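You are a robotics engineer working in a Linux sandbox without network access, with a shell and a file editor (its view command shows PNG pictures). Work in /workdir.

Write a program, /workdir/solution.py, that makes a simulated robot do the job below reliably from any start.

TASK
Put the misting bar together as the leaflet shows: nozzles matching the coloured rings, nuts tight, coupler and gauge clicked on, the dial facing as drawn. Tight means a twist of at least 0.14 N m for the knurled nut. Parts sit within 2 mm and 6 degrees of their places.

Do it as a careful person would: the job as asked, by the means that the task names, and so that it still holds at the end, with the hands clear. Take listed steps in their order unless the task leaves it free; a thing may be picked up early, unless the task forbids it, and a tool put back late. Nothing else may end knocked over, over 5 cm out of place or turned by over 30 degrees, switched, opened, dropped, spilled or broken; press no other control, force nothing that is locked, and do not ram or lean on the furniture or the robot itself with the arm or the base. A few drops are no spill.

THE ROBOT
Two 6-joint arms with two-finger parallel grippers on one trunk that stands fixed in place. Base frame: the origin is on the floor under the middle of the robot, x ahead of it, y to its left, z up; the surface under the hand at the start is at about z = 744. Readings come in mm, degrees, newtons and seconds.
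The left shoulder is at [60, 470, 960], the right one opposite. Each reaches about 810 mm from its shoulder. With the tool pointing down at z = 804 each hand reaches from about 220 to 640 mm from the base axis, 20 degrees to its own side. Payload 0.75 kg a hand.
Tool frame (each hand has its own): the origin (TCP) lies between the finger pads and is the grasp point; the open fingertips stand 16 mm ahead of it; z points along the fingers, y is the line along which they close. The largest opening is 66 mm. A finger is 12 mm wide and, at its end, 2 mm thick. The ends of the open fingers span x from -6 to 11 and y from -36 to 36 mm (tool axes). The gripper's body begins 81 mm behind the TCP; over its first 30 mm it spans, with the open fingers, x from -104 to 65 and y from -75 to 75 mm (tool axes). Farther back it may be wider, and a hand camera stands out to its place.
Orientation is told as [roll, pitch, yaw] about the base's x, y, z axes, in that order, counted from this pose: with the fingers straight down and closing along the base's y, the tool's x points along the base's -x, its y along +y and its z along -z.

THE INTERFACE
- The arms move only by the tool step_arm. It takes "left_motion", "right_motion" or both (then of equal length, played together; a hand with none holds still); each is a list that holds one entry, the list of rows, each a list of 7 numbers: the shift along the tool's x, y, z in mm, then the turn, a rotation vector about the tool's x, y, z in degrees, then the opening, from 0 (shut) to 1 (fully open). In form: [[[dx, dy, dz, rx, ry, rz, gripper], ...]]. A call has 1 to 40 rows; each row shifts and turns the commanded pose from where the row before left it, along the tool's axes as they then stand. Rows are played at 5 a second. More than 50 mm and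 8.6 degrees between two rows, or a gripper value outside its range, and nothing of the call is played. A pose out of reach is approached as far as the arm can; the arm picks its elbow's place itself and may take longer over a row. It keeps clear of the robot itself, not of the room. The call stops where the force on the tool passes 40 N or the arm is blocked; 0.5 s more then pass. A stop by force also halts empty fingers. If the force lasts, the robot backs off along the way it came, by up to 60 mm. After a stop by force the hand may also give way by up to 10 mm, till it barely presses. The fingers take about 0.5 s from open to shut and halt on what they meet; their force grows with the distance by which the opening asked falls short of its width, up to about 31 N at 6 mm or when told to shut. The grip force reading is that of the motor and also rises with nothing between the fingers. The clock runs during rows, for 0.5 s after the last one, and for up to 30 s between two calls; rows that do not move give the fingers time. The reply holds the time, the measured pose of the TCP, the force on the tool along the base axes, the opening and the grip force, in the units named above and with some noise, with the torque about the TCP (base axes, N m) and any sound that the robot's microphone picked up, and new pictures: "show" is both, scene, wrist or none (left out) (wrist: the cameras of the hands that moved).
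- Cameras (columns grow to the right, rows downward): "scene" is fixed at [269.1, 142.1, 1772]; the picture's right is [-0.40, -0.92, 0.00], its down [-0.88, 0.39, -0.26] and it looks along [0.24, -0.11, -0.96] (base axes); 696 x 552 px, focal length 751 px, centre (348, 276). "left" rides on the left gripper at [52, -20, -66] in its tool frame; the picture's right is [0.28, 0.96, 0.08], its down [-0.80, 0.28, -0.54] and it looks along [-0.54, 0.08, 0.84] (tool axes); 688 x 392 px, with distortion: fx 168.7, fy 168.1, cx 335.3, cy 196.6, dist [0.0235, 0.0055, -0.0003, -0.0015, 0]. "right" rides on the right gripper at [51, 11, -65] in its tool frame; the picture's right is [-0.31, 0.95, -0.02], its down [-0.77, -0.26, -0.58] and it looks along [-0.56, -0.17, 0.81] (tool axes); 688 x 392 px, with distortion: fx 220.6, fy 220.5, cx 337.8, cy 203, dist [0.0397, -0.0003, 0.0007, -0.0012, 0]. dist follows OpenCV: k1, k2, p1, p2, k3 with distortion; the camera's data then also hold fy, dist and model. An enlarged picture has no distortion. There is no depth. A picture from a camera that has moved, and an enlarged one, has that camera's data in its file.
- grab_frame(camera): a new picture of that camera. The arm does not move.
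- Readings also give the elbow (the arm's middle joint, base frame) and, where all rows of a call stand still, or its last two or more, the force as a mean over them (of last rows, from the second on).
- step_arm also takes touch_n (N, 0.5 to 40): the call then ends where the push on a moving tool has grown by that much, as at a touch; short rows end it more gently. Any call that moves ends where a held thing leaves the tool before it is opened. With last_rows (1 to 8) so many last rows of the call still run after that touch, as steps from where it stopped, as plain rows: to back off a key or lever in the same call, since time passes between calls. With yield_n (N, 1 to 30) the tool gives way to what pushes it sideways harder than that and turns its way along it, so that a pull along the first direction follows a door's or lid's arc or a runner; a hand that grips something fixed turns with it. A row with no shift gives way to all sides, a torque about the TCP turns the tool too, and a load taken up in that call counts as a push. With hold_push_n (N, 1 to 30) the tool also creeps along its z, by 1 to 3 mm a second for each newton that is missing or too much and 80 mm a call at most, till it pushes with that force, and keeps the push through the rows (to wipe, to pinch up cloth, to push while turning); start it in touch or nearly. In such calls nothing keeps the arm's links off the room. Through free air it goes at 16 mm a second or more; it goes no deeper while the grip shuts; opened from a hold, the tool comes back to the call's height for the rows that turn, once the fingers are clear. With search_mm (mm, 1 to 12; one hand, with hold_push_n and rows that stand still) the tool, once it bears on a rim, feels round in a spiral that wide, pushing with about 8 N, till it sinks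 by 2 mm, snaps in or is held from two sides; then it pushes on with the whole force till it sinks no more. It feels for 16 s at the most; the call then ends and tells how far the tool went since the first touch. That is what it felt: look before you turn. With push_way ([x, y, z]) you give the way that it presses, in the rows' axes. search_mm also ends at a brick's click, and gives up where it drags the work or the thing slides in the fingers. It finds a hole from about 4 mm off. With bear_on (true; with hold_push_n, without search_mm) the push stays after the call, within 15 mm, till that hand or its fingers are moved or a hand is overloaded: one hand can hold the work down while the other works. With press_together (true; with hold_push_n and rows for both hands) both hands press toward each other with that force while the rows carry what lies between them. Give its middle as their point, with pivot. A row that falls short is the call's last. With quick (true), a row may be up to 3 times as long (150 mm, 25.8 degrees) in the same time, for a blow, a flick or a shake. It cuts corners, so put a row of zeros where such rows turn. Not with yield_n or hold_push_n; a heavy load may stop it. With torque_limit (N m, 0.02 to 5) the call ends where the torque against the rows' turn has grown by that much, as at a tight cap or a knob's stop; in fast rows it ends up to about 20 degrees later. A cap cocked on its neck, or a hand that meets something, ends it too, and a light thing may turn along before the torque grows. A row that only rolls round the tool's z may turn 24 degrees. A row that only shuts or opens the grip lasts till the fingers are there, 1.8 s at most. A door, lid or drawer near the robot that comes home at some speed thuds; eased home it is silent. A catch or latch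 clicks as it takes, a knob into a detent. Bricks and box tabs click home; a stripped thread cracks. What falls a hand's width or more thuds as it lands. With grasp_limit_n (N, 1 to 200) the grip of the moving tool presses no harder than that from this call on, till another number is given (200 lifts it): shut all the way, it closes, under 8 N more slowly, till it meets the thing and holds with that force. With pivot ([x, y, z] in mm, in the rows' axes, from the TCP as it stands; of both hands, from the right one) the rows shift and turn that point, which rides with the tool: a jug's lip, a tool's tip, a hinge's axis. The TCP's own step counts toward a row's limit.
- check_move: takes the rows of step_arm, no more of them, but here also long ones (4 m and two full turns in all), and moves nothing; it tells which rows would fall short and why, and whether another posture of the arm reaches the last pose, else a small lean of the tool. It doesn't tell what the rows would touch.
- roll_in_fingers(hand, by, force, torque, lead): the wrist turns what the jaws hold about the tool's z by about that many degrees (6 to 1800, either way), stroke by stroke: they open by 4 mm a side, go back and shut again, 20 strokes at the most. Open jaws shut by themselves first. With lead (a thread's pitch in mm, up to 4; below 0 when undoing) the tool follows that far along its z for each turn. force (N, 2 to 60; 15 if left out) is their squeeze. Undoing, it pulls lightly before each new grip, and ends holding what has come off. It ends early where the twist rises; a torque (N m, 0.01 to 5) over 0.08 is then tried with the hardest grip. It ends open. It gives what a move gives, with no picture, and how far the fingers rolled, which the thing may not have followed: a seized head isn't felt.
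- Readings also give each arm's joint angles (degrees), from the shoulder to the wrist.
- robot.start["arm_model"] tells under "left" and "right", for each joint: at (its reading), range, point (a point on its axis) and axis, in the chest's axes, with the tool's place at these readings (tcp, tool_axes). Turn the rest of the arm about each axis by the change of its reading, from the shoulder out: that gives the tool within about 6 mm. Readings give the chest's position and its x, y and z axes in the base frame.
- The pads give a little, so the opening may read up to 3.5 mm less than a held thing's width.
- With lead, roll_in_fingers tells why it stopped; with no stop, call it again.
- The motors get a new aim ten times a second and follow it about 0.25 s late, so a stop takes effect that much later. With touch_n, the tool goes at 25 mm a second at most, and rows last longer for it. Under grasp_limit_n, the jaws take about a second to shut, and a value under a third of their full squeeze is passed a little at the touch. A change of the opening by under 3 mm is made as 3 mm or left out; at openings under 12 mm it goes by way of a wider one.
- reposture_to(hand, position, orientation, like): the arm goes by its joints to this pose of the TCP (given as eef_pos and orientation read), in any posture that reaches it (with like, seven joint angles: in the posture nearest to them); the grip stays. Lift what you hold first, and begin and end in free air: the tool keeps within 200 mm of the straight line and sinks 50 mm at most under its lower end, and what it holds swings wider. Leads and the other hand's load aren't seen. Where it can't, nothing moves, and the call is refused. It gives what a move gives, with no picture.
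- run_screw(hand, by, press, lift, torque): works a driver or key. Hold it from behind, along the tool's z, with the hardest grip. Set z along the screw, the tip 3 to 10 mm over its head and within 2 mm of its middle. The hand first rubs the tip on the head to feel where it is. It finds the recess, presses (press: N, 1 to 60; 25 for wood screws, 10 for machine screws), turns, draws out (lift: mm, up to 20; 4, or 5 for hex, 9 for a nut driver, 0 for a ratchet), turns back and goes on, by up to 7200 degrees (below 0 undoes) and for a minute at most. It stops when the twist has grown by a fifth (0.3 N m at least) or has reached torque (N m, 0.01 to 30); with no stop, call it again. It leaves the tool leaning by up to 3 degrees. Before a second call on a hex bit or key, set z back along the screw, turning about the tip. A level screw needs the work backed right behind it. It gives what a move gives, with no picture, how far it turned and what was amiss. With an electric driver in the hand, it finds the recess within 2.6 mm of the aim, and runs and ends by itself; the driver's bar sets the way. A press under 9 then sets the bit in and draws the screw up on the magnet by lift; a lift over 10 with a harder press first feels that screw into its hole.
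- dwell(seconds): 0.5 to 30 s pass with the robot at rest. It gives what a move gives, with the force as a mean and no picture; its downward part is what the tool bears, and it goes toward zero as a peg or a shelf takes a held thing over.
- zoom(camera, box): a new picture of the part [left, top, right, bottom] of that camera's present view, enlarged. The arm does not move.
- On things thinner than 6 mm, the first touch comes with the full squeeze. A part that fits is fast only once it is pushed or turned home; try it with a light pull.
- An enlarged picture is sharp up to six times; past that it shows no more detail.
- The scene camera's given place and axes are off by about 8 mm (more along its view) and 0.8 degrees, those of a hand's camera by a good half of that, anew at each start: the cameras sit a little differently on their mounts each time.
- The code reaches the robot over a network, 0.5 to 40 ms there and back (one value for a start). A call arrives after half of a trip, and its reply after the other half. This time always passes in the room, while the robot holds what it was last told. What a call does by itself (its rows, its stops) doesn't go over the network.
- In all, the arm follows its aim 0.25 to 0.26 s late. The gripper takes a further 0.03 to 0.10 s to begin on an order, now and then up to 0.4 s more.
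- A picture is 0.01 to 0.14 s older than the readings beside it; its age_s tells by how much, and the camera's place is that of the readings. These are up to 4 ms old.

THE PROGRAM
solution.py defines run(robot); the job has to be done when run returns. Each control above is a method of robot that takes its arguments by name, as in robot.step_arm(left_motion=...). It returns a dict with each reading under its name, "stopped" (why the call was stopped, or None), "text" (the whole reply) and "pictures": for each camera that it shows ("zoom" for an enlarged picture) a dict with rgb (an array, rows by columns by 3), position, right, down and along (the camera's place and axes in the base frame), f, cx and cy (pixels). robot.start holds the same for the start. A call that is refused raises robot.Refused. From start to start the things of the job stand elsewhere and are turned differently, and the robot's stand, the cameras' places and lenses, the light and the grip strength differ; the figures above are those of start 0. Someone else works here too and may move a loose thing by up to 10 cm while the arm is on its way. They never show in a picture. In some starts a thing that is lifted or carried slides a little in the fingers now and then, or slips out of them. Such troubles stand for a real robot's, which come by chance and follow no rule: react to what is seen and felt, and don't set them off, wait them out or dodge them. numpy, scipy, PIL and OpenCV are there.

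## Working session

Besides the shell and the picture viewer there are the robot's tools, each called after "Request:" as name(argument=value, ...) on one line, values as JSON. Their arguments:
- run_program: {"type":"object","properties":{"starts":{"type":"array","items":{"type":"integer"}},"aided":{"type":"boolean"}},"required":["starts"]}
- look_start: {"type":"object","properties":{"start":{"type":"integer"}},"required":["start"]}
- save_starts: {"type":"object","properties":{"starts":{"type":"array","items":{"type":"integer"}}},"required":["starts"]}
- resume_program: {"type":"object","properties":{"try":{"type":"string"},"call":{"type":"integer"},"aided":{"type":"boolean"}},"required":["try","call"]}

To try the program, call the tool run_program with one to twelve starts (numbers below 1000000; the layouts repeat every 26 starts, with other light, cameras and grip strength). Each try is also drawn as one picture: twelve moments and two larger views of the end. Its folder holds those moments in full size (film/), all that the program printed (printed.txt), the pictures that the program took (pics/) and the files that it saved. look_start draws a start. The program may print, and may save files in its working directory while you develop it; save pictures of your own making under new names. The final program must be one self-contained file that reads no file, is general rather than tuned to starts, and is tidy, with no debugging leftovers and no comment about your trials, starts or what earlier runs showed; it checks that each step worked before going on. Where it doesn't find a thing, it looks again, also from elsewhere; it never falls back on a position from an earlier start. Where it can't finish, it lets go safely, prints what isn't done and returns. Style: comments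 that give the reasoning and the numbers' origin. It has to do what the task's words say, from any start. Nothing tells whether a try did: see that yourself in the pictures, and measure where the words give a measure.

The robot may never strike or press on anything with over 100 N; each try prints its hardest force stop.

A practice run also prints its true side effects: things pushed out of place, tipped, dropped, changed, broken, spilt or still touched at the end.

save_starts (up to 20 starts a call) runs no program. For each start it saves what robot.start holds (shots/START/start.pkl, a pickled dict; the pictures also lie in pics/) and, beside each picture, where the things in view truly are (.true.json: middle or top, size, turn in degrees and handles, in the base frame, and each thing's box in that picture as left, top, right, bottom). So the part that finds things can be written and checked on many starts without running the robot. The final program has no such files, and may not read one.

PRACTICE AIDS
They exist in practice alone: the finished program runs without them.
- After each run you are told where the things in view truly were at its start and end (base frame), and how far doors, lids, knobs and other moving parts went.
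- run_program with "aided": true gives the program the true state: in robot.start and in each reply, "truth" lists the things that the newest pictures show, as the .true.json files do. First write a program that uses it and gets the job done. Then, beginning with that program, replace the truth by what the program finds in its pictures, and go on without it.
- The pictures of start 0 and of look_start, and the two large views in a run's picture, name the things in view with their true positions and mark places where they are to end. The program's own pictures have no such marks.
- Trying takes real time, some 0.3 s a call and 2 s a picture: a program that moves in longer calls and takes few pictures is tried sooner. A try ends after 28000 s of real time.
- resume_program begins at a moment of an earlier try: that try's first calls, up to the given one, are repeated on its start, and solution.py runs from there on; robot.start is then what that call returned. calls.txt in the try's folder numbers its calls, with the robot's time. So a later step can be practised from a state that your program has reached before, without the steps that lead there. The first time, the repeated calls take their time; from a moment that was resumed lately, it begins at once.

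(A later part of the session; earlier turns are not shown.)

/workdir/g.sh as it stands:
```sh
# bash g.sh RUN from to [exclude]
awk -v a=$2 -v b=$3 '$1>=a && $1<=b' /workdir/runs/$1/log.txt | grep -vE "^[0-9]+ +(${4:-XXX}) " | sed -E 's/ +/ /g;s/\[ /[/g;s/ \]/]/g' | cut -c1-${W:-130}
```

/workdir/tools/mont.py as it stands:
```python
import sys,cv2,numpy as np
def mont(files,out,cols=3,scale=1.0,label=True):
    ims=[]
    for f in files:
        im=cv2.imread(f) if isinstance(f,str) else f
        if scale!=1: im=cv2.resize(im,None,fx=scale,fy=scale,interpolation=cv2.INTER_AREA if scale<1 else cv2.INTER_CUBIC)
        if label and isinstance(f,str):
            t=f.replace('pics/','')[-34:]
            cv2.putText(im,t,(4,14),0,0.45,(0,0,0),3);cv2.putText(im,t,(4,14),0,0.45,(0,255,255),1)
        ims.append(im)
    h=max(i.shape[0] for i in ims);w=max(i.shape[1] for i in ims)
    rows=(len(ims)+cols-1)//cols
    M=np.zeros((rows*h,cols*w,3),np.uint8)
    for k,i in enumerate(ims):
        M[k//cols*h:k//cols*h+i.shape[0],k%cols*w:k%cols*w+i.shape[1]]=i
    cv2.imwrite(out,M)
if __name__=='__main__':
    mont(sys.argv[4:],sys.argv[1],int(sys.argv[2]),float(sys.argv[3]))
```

Request:
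run_program(starts=[2054,2055,2056,2057,2058,2059,2060,2061,2062,2063,2064,2065])

```text
start 2054: the program ran to its end; ended at 2151 s after 1021 calls; force stops 0; side effects: none; picture: runs/073_start2054/film.png
truly, at the start (base frame, mm): misting bar middle [484.0, -5.0, 769.0], turned -95.0 degrees; strainer middle [353.0, 374.0, 755.0], turned -83.0 degrees; red nozzle middle [325.0, 15.0, 746.0], turned 150.0 degrees; strainer middle [533.0, 295.0, 755.0], turned 46.0 degrees; yellow nozzle middle [533.0, -284.0, 746.0], turned -91.0 degrees; strainer middle [560.0, 11.0, 755.0], turned 168.0 degrees; green nozzle middle [280.0, 203.0, 746.0], turned 146.0 degrees; strainer middle [268.0, 79.0, 755.0], turned -40.0 degrees; green nozzle middle [552.0, -132.0, 746.0], turned -84.0 degrees; strainer middle [367.0, -26.0, 755.0], turned 142.0 degrees; yellow nozzle middle [267.0, 7.0, 746.0], turned -11.0 degrees; knurled nut middle [259.0, -120.0, 748.0], turned 142.0 degrees; knurled nut middle [352.0, -149.0, 748.0], turned 23.0 degrees; knurled nut middle [393.0, -357.0, 748.0], turned -175.0 degrees; knurled nut middle [315.0, -297.0, 748.0], turned -49.0 degrees; knurled nut middle [431.0, 240.0, 748.0], turned 136.0 degrees
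truly, at the end (base frame, mm): misting bar middle [479.0, -12.0, 769.0], turned -99.0 degrees; red nozzle middle [496.0, 106.0, 819.0], turned 94.0 degrees; yellow nozzle middle [461.0, -130.0, 819.0], turned -51.0 degrees; green nozzle middle [478.0, -12.0, 819.0], turned -121.0 degrees; green nozzle middle [470.0, -71.0, 819.0], turned -157.0 degrees; yellow nozzle middle [487.0, 47.0, 819.0], turned 120.0 degrees; knurled nut middle [488.0, 47.0, 806.0], turned 167.0 degrees; knurled nut middle [479.0, -12.0, 806.0], turned 87.0 degrees; knurled nut middle [461.0, -131.0, 806.0], turned 93.0 degrees; knurled nut middle [470.0, -71.0, 806.0], turned -131.0 degrees; knurled nut middle [497.0, 107.0, 806.0], turned 75.0 degrees; hose coupler middle [507.0, 174.0, 806.0], turned 169.0 degrees; pressure gauge middle [451.0, -198.0, 817.0], turned -99.0 degrees; strainer holder middle [354.0, 162.0, 747.0], turned -94.0 degrees
The misting bar is assembled.

start 2055: the program ran to its end; ended at 2130 s after 1043 calls; force stops 0; side effects: none; picture: runs/073_start2055/film.png
truly, at the start (base frame, mm): misting bar middle [521.0, 30.0, 763.0], turned -91.0 degrees; strainer middle [319.0, 237.0, 749.0], turned 176.0 degrees; red nozzle middle [607.0, 95.0, 740.0], turned 19.0 degrees; strainer middle [409.0, -73.0, 749.0], turned 21.0 degrees; yellow nozzle middle [297.0, 113.0, 740.0], turned -135.0 degrees; strainer middle [621.0, 193.0, 749.0], turned -19.0 degrees; green nozzle middle [412.0, -332.0, 740.0], turned 21.0 degrees; strainer middle [589.0, -112.0, 749.0], turned 92.0 degrees; green nozzle middle [397.0, 3.0, 740.0], turned 47.0 degrees; strainer middle [516.0, 334.0, 749.0], turned 86.0 degrees; yellow nozzle middle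 [374.0, -148.0, 740.0], turned 151.0 degrees; knurled nut middle [574.0, 346.0, 741.0], turned 176.0 degrees; knurled nut middle [608.0, -149.0, 741.0], turned 157.0 degrees; knurled nut middle [330.0, -141.0, 741.0], turned 108.0 degrees; knurled nut middle [629.0, -193.0, 741.0], turned 33.0 degrees; knurled nut middle [337.0, 17.0, 741.0], turned -113.0 degrees
truly, at the end (base frame, mm): misting bar middle [521.0, 26.0, 763.0], turned -95.0 degrees; red nozzle middle [531.0, 145.0, 813.0], turned -12.0 degrees; yellow nozzle middle [525.0, 85.0, 813.0], turned -172.0 degrees; green nozzle middle [515.0, -33.0, 813.0], turned -15.0 degrees; green nozzle middle [520.0, 26.0, 813.0], turned 1.0 degrees; yellow nozzle middle [509.0, -93.0, 813.0], turned 163.0 degrees; knurled nut middle [526.0, 86.0, 800.0], turned 129.0 degrees; knurled nut middle [509.0, -94.0, 799.0], turned -170.0 degrees; knurled nut middle [521.0, 26.0, 800.0], turned 106.0 degrees; knurled nut middle [515.0, -34.0, 800.0], turned 63.0 degrees; knurled nut middle [532.0, 145.0, 800.0], turned -12.0 degrees; hose coupler middle [538.0, 213.0, 800.0], turned 74.0 degrees; pressure gauge middle [503.0, -161.0, 811.0], turned -96.0 degrees; strainer holder middle [384.0, 181.0, 741.0], turned -91.0 degrees
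The misting bar is assembled.

start 2056: the program ran to its end; ended at 2074 s after 1038 calls; force stops 0; side effects: none; picture: runs/073_start2056/film.png
truly, at the start (base frame, mm): misting bar middle [548.0, -65.0, 773.0], turned -86.0 degrees; strainer middle [615.0, 121.0, 759.0], turned 61.0 degrees; red nozzle middle [460.0, -433.0, 750.0], turned -116.0 degrees; strainer middle [452.0, -29.0, 759.0], turned -94.0 degrees; yellow nozzle middle [311.0, 39.0, 750.0], turned -106.0 degrees; strainer middle [453.0, -116.0, 759.0], turned -177.0 degrees; green nozzle middle [713.0, -249.0, 750.0], turned -23.0 degrees; strainer middle [331.0, -57.0, 759.0], turned 35.0 degrees; green nozzle middle [468.0, -72.0, 750.0], turned -157.0 degrees; strainer middle [339.0, -7.0, 759.0], turned 9.0 degrees; yellow nozzle middle [478.0, -360.0, 750.0], turned -37.0 degrees; knurled nut middle [389.0, -303.0, 752.0], turned 143.0 degrees; knurled nut middle [378.0, -118.0, 752.0], turned 21.0 degrees; knurled nut middle [642.0, -107.0, 752.0], turned -122.0 degrees; knurled nut middle [476.0, -249.0, 752.0], turned 11.0 degrees; knurled nut middle [312.0, -250.0, 752.0], turned 38.0 degrees
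truly, at the end (base frame, mm): misting bar middle [507.0, -91.0, 773.0], turned -91.0 degrees; red nozzle middle [508.0, 29.0, 823.0], turned -162.0 degrees; yellow nozzle middle [505.0, -210.0, 823.0], turned -149.0 degrees; green nozzle middle [506.0, -90.0, 823.0], turned -11.0 degrees; green nozzle middle [506.0, -150.0, 823.0], turned -141.0 degrees; yellow nozzle middle [507.0, -31.0, 823.0], turned -46.0 degrees; knurled nut middle [505.0, -211.0, 810.0], turned -166.0 degrees; knurled nut middle [509.0, 29.0, 810.0], turned 8.0 degrees; knurled nut middle [508.0, -31.0, 810.0], turned -113.0 degrees; knurled nut middle [506.0, -151.0, 810.0], turned 78.0 degrees; knurled nut middle [507.0, -91.0, 810.0], turned -12.0 degrees; hose coupler middle [510.0, 97.0, 810.0], turned 84.0 degrees; pressure gauge middle [504.0, -279.0, 821.0], turned -91.0 degrees
The misting bar is assembled.

start 2057: the program ran to its end; ended at 2117 s after 1015 calls; force stops 1, the hardest at 40 N; side effects: none; picture: runs/073_start2057/film.png
truly, at the start (base frame, mm): misting bar middle [488.0, 32.0, 766.0], turned -101.0 degrees; strainer middle [504.0, 403.0, 752.0], turned -138.0 degrees; red nozzle middle [610.0, -326.0, 743.0], turned 64.0 degrees; strainer middle [389.0, -161.0, 752.0], turned 14.0 degrees; yellow nozzle middle [298.0, 55.0, 743.0], turned 169.0 degrees; strainer middle [592.0, 144.0, 752.0], turned -129.0 degrees; green nozzle middle [268.0, 20.0, 743.0], turned 4.0 degrees; strainer middle [569.0, -69.0, 752.0], turned -141.0 degrees; green nozzle middle [294.0, 213.0, 743.0], turned 82.0 degrees; strainer middle [297.0, -93.0, 752.0], turned 96.0 degrees; yellow nozzle middle [400.0, -299.0, 743.0], turned 118.0 degrees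; knurled nut middle [412.0, 53.0, 744.0], turned 57.0 degrees; knurled nut middle [488.0, -377.0, 744.0], turned -164.0 degrees; knurled nut middle [317.0, -355.0, 744.0], turned -149.0 degrees; knurled nut middle [515.0, -274.0, 744.0], turned -161.0 degrees; knurled nut middle [306.0, -21.0, 744.0], turned 72.0 degrees
truly, at the end (base frame, mm): misting bar middle [490.0, 26.0, 766.0], turned -106.0 degrees; red nozzle middle [523.0, 141.0, 816.0], turned 35.0 degrees; yellow nozzle middle [506.0, 84.0, 816.0], turned 112.0 degrees; green nozzle middle [473.0, -31.0, 816.0], turned -40.0 degrees; green nozzle middle [490.0, 27.0, 816.0], turned 9.0 degrees; yellow nozzle middle [456.0, -88.0, 816.0], turned 96.0 degrees; knurled nut middle [523.0, 142.0, 803.0], turned -121.0 degrees; knurled nut middle [457.0, -89.0, 802.0], turned -1.0 degrees; knurled nut middle [473.0, -31.0, 802.0], turned 136.0 degrees; knurled nut middle [490.0, 26.0, 803.0], turned -163.0 degrees; knurled nut middle [506.0, 84.0, 803.0], turned 82.0 degrees; hose coupler middle [542.0, 207.0, 803.0], turned 105.0 degrees; pressure gauge middle [438.0, -154.0, 814.0], turned -105.0 degrees; strainer holder middle [349.0, 195.0, 744.0], turned -101.0 degrees
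The misting bar is assembled.

start 2058: the program ran to its end; ended at 2384 s after 1210 calls; force stops 0; side effects: none; picture: runs/073_start2058/film.png
truly, at the start (base frame, mm): misting bar middle [530.0, -32.0, 770.0], turned -91.0 degrees; strainer middle [444.0, -80.0, 757.0], turned 97.0 degrees; red nozzle middle [503.0, -343.0, 748.0], turned 63.0 degrees; strainer middle [437.0, 241.0, 757.0], turned -63.0 degrees; yellow nozzle middle [376.0, -95.0, 748.0], turned 174.0 degrees; strainer middle [586.0, 197.0, 757.0], turned 161.0 degrees; green nozzle middle [418.0, -196.0, 748.0], turned 143.0 degrees; strainer middle [360.0, 221.0, 757.0], turned 90.0 degrees; green nozzle middle [460.0, 160.0, 748.0], turned 24.0 degrees; strainer middle [289.0, -100.0, 757.0], turned 35.0 degrees; yellow nozzle middle [352.0, 60.0, 748.0], turned -117.0 degrees; knurled nut middle [621.0, -124.0, 749.0], turned -129.0 degrees; knurled nut middle [377.0, -142.0, 749.0], turned 35.0 degrees; knurled nut middle [388.0, -375.0, 749.0], turned -139.0 degrees; knurled nut middle [325.0, -440.0, 749.0], turned 94.0 degrees; knurled nut middle [403.0, -287.0, 749.0], turned 167.0 degrees
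truly, at the end (base frame, mm): misting bar middle [469.0, -44.0, 770.0], turned -103.0 degrees; red nozzle middle [496.0, 73.0, 821.0], turned 31.0 degrees; yellow nozzle middle [442.0, -161.0, 821.0], turned 87.0 degrees; green nozzle middle [456.0, -102.0, 821.0], turned 151.0 degrees; green nozzle middle [469.0, -44.0, 821.0], turned 71.0 degrees; yellow nozzle middle [483.0, 14.0, 821.0], turned -175.0 degrees; knurled nut middle [469.0, -44.0, 807.0], turned -123.0 degrees; knurled nut middle [496.0, 73.0, 807.0], turned 2.0 degrees; knurled nut middle [455.0, -103.0, 807.0], turned 173.0 degrees; knurled nut middle [442.0, -161.0, 807.0], turned -20.0 degrees; knurled nut middle [482.0, 14.0, 807.0], turned 124.0 degrees; hose coupler middle [511.0, 139.0, 807.0], turned 46.0 degrees; pressure gauge middle [426.0, -227.0, 819.0], turned -103.0 degrees
The misting bar is assembled.

start 2059: the program ran to its end; ended at 1872 s after 882 calls; force stops 0; side effects: none; picture: runs/073_start2059/film.png
truly, at the start (base frame, mm): misting bar middle [461.0, -73.0, 771.0], turned -76.0 degrees; strainer middle [262.0, -420.0, 758.0], turned 51.0 degrees; red nozzle middle [385.0, 166.0, 749.0], turned -58.0 degrees; strainer middle [340.0, 318.0, 758.0], turned -128.0 degrees; yellow nozzle middle [563.0, -168.0, 749.0], turned -11.0 degrees; strainer middle [344.0, 266.0, 758.0], turned 20.0 degrees; green nozzle middle [621.0, -358.0, 749.0], turned -124.0 degrees; strainer middle [302.0, -260.0, 758.0], turned 51.0 degrees; green nozzle middle [259.0, 130.0, 749.0], turned 161.0 degrees; strainer middle [549.0, -134.0, 758.0], turned -81.0 degrees; yellow nozzle middle [352.0, -245.0, 749.0], turned -155.0 degrees; knurled nut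 middle [537.0, -442.0, 750.0], turned -165.0 degrees; knurled nut middle [562.0, -307.0, 750.0], turned 147.0 degrees; knurled nut middle [377.0, -160.0, 750.0], turned 128.0 degrees; knurled nut middle [422.0, -370.0, 750.0], turned 63.0 degrees; knurled nut middle [283.0, -113.0, 750.0], turned -71.0 degrees
truly, at the end (base frame, mm): misting bar middle [454.0, -79.0, 771.0], turned -80.0 degrees; red nozzle middle [432.0, 39.0, 822.0], turned -117.0 degrees; yellow nozzle middle [442.0, -20.0, 822.0], turned 42.0 degrees; green nozzle middle [464.0, -137.0, 822.0], turned 96.0 degrees; green nozzle middle [453.0, -79.0, 822.0], turned 22.0 degrees; yellow nozzle middle [474.0, -197.0, 822.0], turned 126.0 degrees; knurled nut middle [464.0, -138.0, 808.0], turned 132.0 degrees; knurled nut middle [454.0, -79.0, 808.0], turned 38.0 degrees; knurled nut middle [475.0, -197.0, 808.0], turned 54.0 degrees; knurled nut middle [443.0, -20.0, 808.0], turned 81.0 degrees; knurled nut middle [432.0, 39.0, 808.0], turned -79.0 degrees; hose coupler middle [420.0, 106.0, 808.0], turned 178.0 degrees; pressure gauge middle [487.0, -264.0, 820.0], turned -80.0 degrees
The misting bar is assembled.

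start 2060: the program ran to its end; ended at 2089 s after 1023 calls; force stops 0; side effects: none; picture: runs/073_start2060/film.png
truly, at the start (base frame, mm): misting bar middle [496.0, -49.0, 762.0], turned -108.0 degrees; strainer middle [433.0, 275.0, 749.0], turned 45.0 degrees; red nozzle middle [373.0, -141.0, 740.0], turned 180.0 degrees; strainer middle [344.0, -105.0, 749.0], turned -122.0 degrees; yellow nozzle middle [291.0, -238.0, 740.0], turned -105.0 degrees; strainer middle [271.0, 50.0, 749.0], turned -5.0 degrees; green nozzle middle [475.0, 256.0, 740.0], turned -45.0 degrees; strainer middle [647.0, 173.0, 749.0], turned -167.0 degrees; green nozzle middle [417.0, -38.0, 740.0], turned 163.0 degrees; strainer middle [564.0, 216.0, 749.0], turned 79.0 degrees; yellow nozzle middle [324.0, 150.0, 740.0], turned 68.0 degrees; knurled nut middle [444.0, -427.0, 741.0], turned 16.0 degrees; knurled nut middle [433.0, -295.0, 741.0], turned -77.0 degrees; knurled nut middle [347.0, -192.0, 741.0], turned -114.0 degrees; knurled nut middle [327.0, 49.0, 741.0], turned -175.0 degrees; knurled nut middle [678.0, -395.0, 741.0], turned -91.0 degrees
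truly, at the end (base frame, mm): misting bar middle [492.0, -55.0, 762.0], turned -109.0 degrees; red nozzle middle [530.0, 58.0, 813.0], turned 150.0 degrees; yellow nozzle middle [453.0, -169.0, 813.0], turned 151.0 degrees; green nozzle middle [491.0, -56.0, 813.0], turned -102.0 degrees; green nozzle middle [472.0, -112.0, 813.0], turned 123.0 degrees; yellow nozzle middle [511.0, 1.0, 813.0], turned 22.0 degrees; knurled nut middle [472.0, -112.0, 799.0], turned 42.0 degrees; knurled nut middle [492.0, -55.0, 799.0], turned -83.0 degrees; knurled nut middle [453.0, -169.0, 799.0], turned 161.0 degrees; knurled nut middle [531.0, 58.0, 799.0], turned 131.0 degrees; knurled nut middle [511.0, 1.0, 799.0], turned -60.0 degrees; hose coupler middle [553.0, 122.0, 800.0], turned 74.0 degrees; pressure gauge middle [430.0, -233.0, 811.0], turned -109.0 degrees
The misting bar is assembled.

start 2061: the program ran to its end; ended at 2101 s after 1029 calls; force stops 0; side effects: none; picture: runs/073_start2061/film.png
truly, at the start (base frame, mm): misting bar middle [490.0, 49.0, 776.0], turned -90.0 degrees; strainer middle [363.0, 49.0, 762.0], turned 156.0 degrees; red nozzle middle [694.0, -142.0, 753.0], turned 145.0 degrees; strainer middle [285.0, 26.0, 762.0], turned 95.0 degrees; yellow nozzle middle [322.0, -155.0, 753.0], turned -96.0 degrees; strainer middle [364.0, -17.0, 762.0], turned -72.0 degrees; green nozzle middle [333.0, -255.0, 753.0], turned -44.0 degrees; strainer middle [262.0, 200.0, 762.0], turned 10.0 degrees; green nozzle middle [400.0, -255.0, 753.0], turned -151.0 degrees; strainer middle [400.0, 362.0, 762.0], turned -102.0 degrees; yellow nozzle middle [412.0, -33.0, 753.0], turned 15.0 degrees; knurled nut middle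 [595.0, 145.0, 754.0], turned -18.0 degrees; knurled nut middle [494.0, -201.0, 754.0], turned 164.0 degrees; knurled nut middle [297.0, -47.0, 754.0], turned 103.0 degrees; knurled nut middle [299.0, 366.0, 754.0], turned -47.0 degrees; knurled nut middle [365.0, -71.0, 754.0], turned 66.0 degrees
truly, at the end (base frame, mm): misting bar middle [486.0, 48.0, 776.0], turned -92.0 degrees; red nozzle middle [490.0, 168.0, 826.0], turned 24.0 degrees; yellow nozzle middle [481.0, -71.0, 826.0], turned -31.0 degrees; green nozzle middle [484.0, -11.0, 826.0], turned -126.0 degrees; green nozzle middle [485.0, 48.0, 826.0], turned -87.0 degrees; yellow nozzle middle [487.0, 108.0, 826.0], turned -6.0 degrees; knurled nut middle [484.0, -12.0, 813.0], turned -12.0 degrees; knurled nut middle [481.0, -72.0, 813.0], turned 154.0 degrees; knurled nut middle [490.0, 168.0, 813.0], turned 86.0 degrees; knurled nut middle [488.0, 108.0, 812.0], turned 61.0 degrees; knurled nut middle [486.0, 48.0, 813.0], turned 21.0 degrees; hose coupler middle [493.0, 236.0, 813.0], turned 55.0 degrees; pressure gauge middle [479.0, -140.0, 824.0], turned -92.0 degrees; strainer holder middle [331.0, 220.0, 754.0], turned -73.0 degrees
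The misting bar is assembled.

start 2062: the program ran to its end; ended at 2127 s after 1035 calls; force stops 0; side effects: none; picture: runs/073_start2062/film.png
truly, at the start (base frame, mm): misting bar middle [533.0, -6.0, 771.0], turned -96.0 degrees; strainer middle [335.0, 72.0, 757.0], turned -111.0 degrees; red nozzle middle [651.0, -71.0, 748.0], turned -112.0 degrees; strainer middle [398.0, 320.0, 757.0], turned -85.0 degrees; yellow nozzle middle [621.0, -271.0, 748.0], turned -84.0 degrees; strainer middle [658.0, 135.0, 757.0], turned 91.0 degrees; green nozzle middle [441.0, -213.0, 748.0], turned -5.0 degrees; strainer middle [601.0, 254.0, 757.0], turned 90.0 degrees; green nozzle middle [382.0, -146.0, 748.0], turned -73.0 degrees; strainer middle [314.0, -158.0, 757.0], turned -139.0 degrees; yellow nozzle middle [347.0, -323.0, 748.0], turned -61.0 degrees; knurled nut middle [629.0, 14.0, 750.0], turned 125.0 degrees; knurled nut middle [450.0, 206.0, 750.0], turned 159.0 degrees; knurled nut middle [514.0, -319.0, 750.0], turned 21.0 degrees; knurled nut middle [541.0, -270.0, 750.0], turned 162.0 degrees; knurled nut middle [616.0, -353.0, 750.0], turned -130.0 degrees
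truly, at the end (base frame, mm): misting bar middle [493.0, 6.0, 771.0], turned -95.0 degrees; red nozzle middle [502.0, 126.0, 821.0], turned -123.0 degrees; yellow nozzle middle [497.0, 66.0, 821.0], turned -93.0 degrees; green nozzle middle [488.0, -53.0, 821.0], turned -117.0 degrees; green nozzle middle [493.0, 6.0, 821.0], turned -48.0 degrees; yellow nozzle middle [483.0, -113.0, 821.0], turned -156.0 degrees; knurled nut middle [498.0, 66.0, 808.0], turned 86.0 degrees; knurled nut middle [503.0, 126.0, 808.0], turned 132.0 degrees; knurled nut middle [484.0, -113.0, 808.0], turned 72.0 degrees; knurled nut middle [488.0, -53.0, 808.0], turned -175.0 degrees; knurled nut middle [493.0, 6.0, 808.0], turned -101.0 degrees; hose coupler middle [508.0, 194.0, 808.0], turned 73.0 degrees; pressure gauge middle [478.0, -181.0, 819.0], turned -95.0 degrees
The misting bar is assembled.

start 2063: the program ran to its end; ended at 2002 s after 963 calls; force stops 0; side effects: none; picture: runs/073_start2063/film.png
truly, at the start (base frame, mm): misting bar middle [535.0, 148.0, 778.0], turned -94.0 degrees; strainer middle [361.0, 304.0, 765.0], turned -1.0 degrees; red nozzle middle [398.0, 99.0, 756.0], turned 145.0 degrees; strainer middle [386.0, 145.0, 765.0], turned -38.0 degrees; yellow nozzle middle [314.0, 131.0, 756.0], turned 8.0 degrees; strainer middle [617.0, 220.0, 765.0], turned 140.0 degrees; green nozzle middle [637.0, -40.0, 756.0], turned 99.0 degrees; strainer middle [629.0, 151.0, 765.0], turned 95.0 degrees; green nozzle middle [440.0, 83.0, 756.0], turned -19.0 degrees; strainer middle [460.0, 226.0, 765.0], turned -84.0 degrees; yellow nozzle middle [342.0, 257.0, 756.0], turned 152.0 degrees; knurled nut middle [411.0,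 -97.0, 757.0], turned -93.0 degrees; knurled nut middle [396.0, -193.0, 757.0], turned -2.0 degrees; knurled nut middle [496.0, -197.0, 757.0], turned 4.0 degrees; knurled nut middle [361.0, -32.0, 757.0], turned -72.0 degrees; knurled nut middle [264.0, -97.0, 757.0], turned 149.0 degrees
truly, at the end (base frame, mm): misting bar middle [496.0, 154.0, 778.0], turned -94.0 degrees; red nozzle middle [503.0, 273.0, 829.0], turned 51.0 degrees; yellow nozzle middle [500.0, 213.0, 829.0], turned 79.0 degrees; green nozzle middle [492.0, 94.0, 829.0], turned 79.0 degrees; green nozzle middle [496.0, 153.0, 829.0], turned -78.0 degrees; yellow nozzle middle [489.0, 34.0, 829.0], turned 78.0 degrees; knurled nut middle [496.0, 154.0, 815.0], turned -123.0 degrees; knurled nut middle [489.0, 34.0, 815.0], turned 67.0 degrees; knurled nut middle [504.0, 274.0, 815.0], turned -25.0 degrees; knurled nut middle [500.0, 214.0, 815.0], turned -93.0 degrees; knurled nut middle [492.0, 94.0, 815.0], turned -151.0 degrees; hose coupler middle [508.0, 341.0, 815.0], turned 60.0 degrees; pressure gauge middle [484.0, -34.0, 827.0], turned -94.0 degrees; strainer holder middle [417.0, 307.0, 756.0], turned -94.0 degrees; clementine middle [378.0, -780.0, 776.0], turned -103.0 degrees
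The misting bar is assembled.

start 2064: the program ran to its end; ended at 1935 s after 914 calls; force stops 0; side effects: none; picture: runs/073_start2064/film.png
truly, at the start (base frame, mm): misting bar middle [502.0, 208.0, 765.0], turned -97.0 degrees; strainer middle [573.0, 98.0, 751.0], turned 158.0 degrees; red nozzle middle [411.0, -71.0, 742.0], turned 128.0 degrees; strainer middle [619.0, 327.0, 751.0], turned 74.0 degrees; yellow nozzle middle [450.0, -170.0, 742.0], turned 69.0 degrees; strainer middle [331.0, 328.0, 751.0], turned 169.0 degrees; green nozzle middle [394.0, 93.0, 742.0], turned 121.0 degrees; strainer middle [499.0, 518.0, 751.0], turned 32.0 degrees; green nozzle middle [382.0, 60.0, 742.0], turned 146.0 degrees; strainer middle [305.0, 258.0, 751.0], turned 143.0 degrees; yellow nozzle middle [337.0, 124.0, 742.0], turned -100.0 degrees; knurled nut middle [380.0, -177.0, 744.0], turned 16.0 degrees; knurled nut middle [596.0, 62.0, 744.0], turned -87.0 degrees; knurled nut middle [278.0, 18.0, 744.0], turned 29.0 degrees; knurled nut middle [596.0, 268.0, 744.0], turned -73.0 degrees; knurled nut middle [582.0, 407.0, 744.0], turned -84.0 degrees
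truly, at the end (base frame, mm): misting bar middle [480.0, 215.0, 765.0], turned -93.0 degrees; red nozzle middle [486.0, 335.0, 815.0], turned 116.0 degrees; yellow nozzle middle [474.0, 96.0, 815.0], turned 126.0 degrees; green nozzle middle [480.0, 215.0, 815.0], turned 13.0 degrees; green nozzle middle [476.0, 156.0, 815.0], turned 61.0 degrees; yellow nozzle middle [483.0, 275.0, 815.0], turned -168.0 degrees; knurled nut middle [486.0, 335.0, 802.0], turned 91.0 degrees; knurled nut middle [474.0, 96.0, 802.0], turned -129.0 degrees; knurled nut middle [477.0, 155.0, 802.0], turned -59.0 degrees; knurled nut middle [483.0, 275.0, 802.0], turned -159.0 degrees; knurled nut middle [480.0, 215.0, 802.0], turned -173.0 degrees; hose coupler middle [490.0, 403.0, 802.0], turned 98.0 degrees; pressure gauge middle [470.0, 28.0, 813.0], turned -93.0 degrees; strainer holder middle [418.0, 410.0, 743.0], turned -95.0 degrees; clementine middle [381.0, -713.0, 763.0], turned -102.0 degrees; clementine middle [448.0, -717.0, 763.0], turned -140.0 degrees
The misting bar is assembled.

start 2065: the program ran to its end; ended at 671 s after 388 calls; force stops 0; side effects: none; picture: runs/073_start2065/film.png
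truly, at the start (base frame, mm): misting bar middle [514.0, -76.0, 768.0], turned -102.0 degrees; strainer middle [354.0, -57.0, 754.0], turned 24.0 degrees; red nozzle middle [567.0, -302.0, 745.0], turned -141.0 degrees; strainer middle [412.0, 229.0, 754.0], turned 36.0 degrees; yellow nozzle middle [297.0, 68.0, 745.0], turned -52.0 degrees; strainer middle [589.0, 180.0, 754.0], turned 89.0 degrees; green nozzle middle [563.0, -474.0, 745.0], turned 28.0 degrees; strainer middle [651.0, 171.0, 754.0], turned 57.0 degrees; green nozzle middle [330.0, -311.0, 745.0], turned 101.0 degrees; strainer middle [323.0, 105.0, 754.0], turned -120.0 degrees; yellow nozzle middle [641.0, -345.0, 745.0], turned 180.0 degrees; knurled nut middle [393.0, -184.0, 747.0], turned 138.0 degrees; knurled nut middle [474.0, 173.0, 747.0], turned 124.0 degrees; knurled nut middle [406.0, -250.0, 747.0], turned -125.0 degrees; knurled nut middle [411.0, -548.0, 747.0], turned 171.0 degrees; knurled nut middle [451.0, -387.0, 747.0], turned 104.0 degrees
truly, at the end (base frame, mm): misting bar middle [512.0, -77.0, 768.0], turned -102.0 degrees; red nozzle middle [422.0, 94.0, 744.0], turned 168.0 degrees; strainer middle [538.0, 40.0, 796.0], turned -55.0 degrees; yellow nozzle middle [487.0, -195.0, 818.0], turned 152.0 degrees; green nozzle middle [500.0, -136.0, 818.0], turned -75.0 degrees; green nozzle middle [512.0, -77.0, 818.0], turned -149.0 degrees; yellow nozzle middle [525.0, -18.0, 818.0], turned 172.0 degrees; knurled nut middle [487.0, -195.0, 811.0], turned 35.0 degrees; knurled nut middle [474.0, 173.0, 747.0], turned 124.0 degrees; knurled nut middle [500.0, -136.0, 811.0], turned 132.0 degrees; knurled nut middle [525.0, -19.0, 811.0], turned 165.0 degrees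; knurled nut middle [512.0, -77.0, 811.0], turned 102.0 degrees; hose coupler middle [542.0, -412.0, 749.0], turned -31.0 degrees; pressure gauge middle [291.0, -248.0, 748.0], turned 56.0 degrees
Stopped: a red nozzle is out of reach.
Not done: red nozzle at -120 mm is missing, nut at -120 mm is missing, nut at -60 mm is loose, nut at 0 mm is loose, nut at 60 mm is loose, nut at 120 mm is loose, coupler at -188 mm is missing, gauge at 188 mm is missing.
```

```bash
cd /workdir && python3 tools/summ.py 073 700
```

```text
== 073_start2054 strokes 33 2:0.27 2:0.34 3:0.33 5:0.28 2:0.28
162 gone yellow nozzle [531.8 -287.8 739.6] ; 867 inserted coupler -188 9.94 ; 890 inserted coupler -188 13.51 ; 939 snap@26 ; 1013 snap@22
== 073_start2055 strokes 42 2:0.28 2:0.27 2:0.28 2:0.30 6:0.26
30 gone strainer [615.2 202.1 730.3] ; 126 inserted strainer 0 3.66 ; 181 gone green nozzle [394. 9.4 731.7] ; 204 gone green nozzle [391.5 5.3 731.8] ; 962 snap@22 ; 1035 snap@18
== 073_start2056 strokes 41 2:0.30 2:0.30 3:0.29 4:0.29 4:0.27
374 ROOM a nut is out of reach 8.06 [-20. 0.] ; 696 ROOM a nut can't be turned 13.96 [-34.6 -20.] ; 960 snap@22 ; 1030 snap@18
== 073_start2057 strokes 33 5:0.27 2:0.30 3:0.31 3:0.38 6:0.39
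315 landed 2 [1.4 -2.7 -0.8 -1. -0.5 0.] ; 317 took nut 0.00 31.60 ; 437 BLOCKED stopped in row 5 (right hand): the force on the tool passed its limit at 40 N ['advance', 'bring', 'insert', 'sink', 'nudge'] ; 444 slid nut 0.58 0.97 [0.5 -0.1 0.1 0.6 -0.5 -0.4] ; 952 snap@22 ; 1006 snap@18
== 073_start2058 strokes 45 2:0.27 3:0.28 3:0.27 2:0.52 6:0.23
1026 snap@22 ; 1032 ROOM a gauge is out of reach 17.30 [-70. 0.] ; 1048 ROOM a gauge is out of reach 11.67 [-20. 0.] ; 1062 ROOM a gauge is out of reach 11.67 [-17.3 10.] ; 1074 ROOM a gauge is out of reach 11.67 [-17.3 10.] ; 1086 ROOM a gauge is out of reach 11.67 [-17.3 10.] ; 1098 ROOM a gauge is out of reach 11.67 [-17.3 10.] ; 1110 LEG gauge [639.1 74.2] left cost 26.9 to [336.6 -130. 753.] lean [40.7 40.3] ; 1122 slid gauge 0.67 0.91 [-0. -2.5 2.9 -0.6 2.1 2.7] ; 1202 snap@22
== 073_start2059 strokes 25 2:0.27 2:0.27 6:0.30 2:0.32 3:0.27
236 landed 2 [2.8 2.1 1. 0.7 -0.8 -0.] ; 799 snap@26 ; 874 snap@22
== 073_start2060 strokes 42 3:0.29 2:0.33 2:0.35 5:0.29 5:0.27
961 snap@18 ; 1015 snap@18
== 073_start2061 strokes 35 6:0.26 6:0.42 3:0.28 2:0.28 2:0.27
928 snap@22 ; 1021 snap@18
== 073_start2062 strokes 36 4:0.28 3:0.29 2:0.28 2:0.27 3:0.27
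407 ROOM a nut is out of reach 13.64 [-34.6 20.] ; 419 ROOM a nut is out of reach 7.84 [-20. 0.] ; 729 slid bar 0.83 0.97 [-3.4 -0.5 0. 0. 0. -4.] ; 955 snap@22 ; 1027 snap@18
== 073_start2063 strokes 32 2:0.28 5:0.30 3:0.29 2:0.29 2:0.33
373 gone nut [496.4 -195.7 745.1] ; 871 snap@26 ; 877 ROOM a gauge is out of reach 9.93 [-40. 0.] ; 955 snap@18
== 073_start2064 strokes 20 5:0.38 4:0.27 6:0.30 4:0.27 4:0.28
21 gone nut [303.7 628.5 733.4] ; 359 slid nut 0.74 0.87 [-0. 0.2 -0.9 -0.7 -0.5 0.3] ; 369 inserted nut 120 9.18 ; 802 snap@26 ; 808 LEG gauge [593.4 -38.4] right cost 17.9 to [316.8 86.8 748.2] lean [45.9 46.3] ; 820 slid gauge 0.26 0.89 [4.2 -10.2 -5.2 -10.2 1. -10.5] ; 906 snap@18
== 073_start2065 strokes 0
248 unseated strainer -60 ; 248 unseated strainer 0 ; 248 unseated strainer 60 ; 273 reseated strainer -60 ; 273 reseated strainer 0 ; 273 reseated strainer 60 ; 376 unseated red nozzle -120 ; 387 ROOM a red nozzle is out of reach inf None ; 387 UNFINISHED a red nozzle is out of reach
```

```bash
cd /workdir; W=170 bash g.sh 073_start2065 358 390 "land|landed"; echo; W=200 bash g.sh 073_start2065 244 249 "land|landed"; rm -f v/a.png; python3 tools/mont.py v/a.png 2 1 runs/073_start2065/d0376.jpg $(ls runs/073_start2065/d0*.jpg | tail -1) runs/073_start2065/d0248.jpg $(ls runs/073_start2065/film/*.png | tail -1)
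```

```text
360 see right bar0.96/425 lea0.98/185 rac0.58/43 nut1.00/127
361 see right nut0.99/73
367 sink [0.3 -1. 28.3 0.2 -0.1 0.2] [2.3 1.5 6.] [-2.2 -2.3 0.3]
368 sink [0.6 -0.7 23.1 0.2 -0.1 0.1] [0.6 2.4 6.7] [-0.5 -1.5 2.]
369 sink [-0. -1. 19.3 0.3 -0.2 0.1] [0.6 2.9 6.] [2.2 1.6 2.2]
370 sink [-0.1 -1. 14.4 0.3 -0.1 0.2] [0.3 3.2 6.4] [0.5 -0.6 1.6]
371 sink [-1. -0.1 9.7 0.4 -0.1 0.2] [1. 2.6 6.7] [0.8 0.7 1.6]
372 sink [-1.7 -0.5 4.3 0.1 0.1 0.4] [3.5 1.7 7.7] [-5. -4.3 2.2]
373 sink [-1.1 -0.6 -0.6 0. 0.1 0.8] [4.1 2. 8.1] [-9.7 -7.6 3.8]
373 inserted nut -60 -0.58
376 see right bar0.95/350 lea0.98/249 rac0.73/84 nut1.00/126
376 unseated red nozzle -120
377 see right nut0.99/116
377 seated True [-0.2 0.2 -0. 0.4 0.1 0.]
379 see scene red0.00/61
380 see scene red0.00/67
381 see scene red0.00/15
382 see scene red0.00/64
383 see scene red0.00/64
384 see scene 
385 see scene red0.00/64
387 see left bar0.89/970 lea0.99/368 rac0.94/634 nut1.00/98 red0.00/68 +red0.87/56 red0.83/56
387 ROOM a red nozzle is out of reach inf None
387 UNFINISHED a red nozzle is out of reach

245 see right bar0.96/525 lea0.94/328 nut1.00/133
246 see right yel0.99/67
246 seated True [1. -0.3 -0.2 0.2 -0.1 0.]
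246 LEG red nozzle [561.6 -306.2] right cost 1.7 to -120 lean [40. 40.]
248 see right gau0.52/187 red1.00/75 nut1.00/93
248 unseated strainer -60
248 unseated strainer 0
248 unseated strainer 60
```

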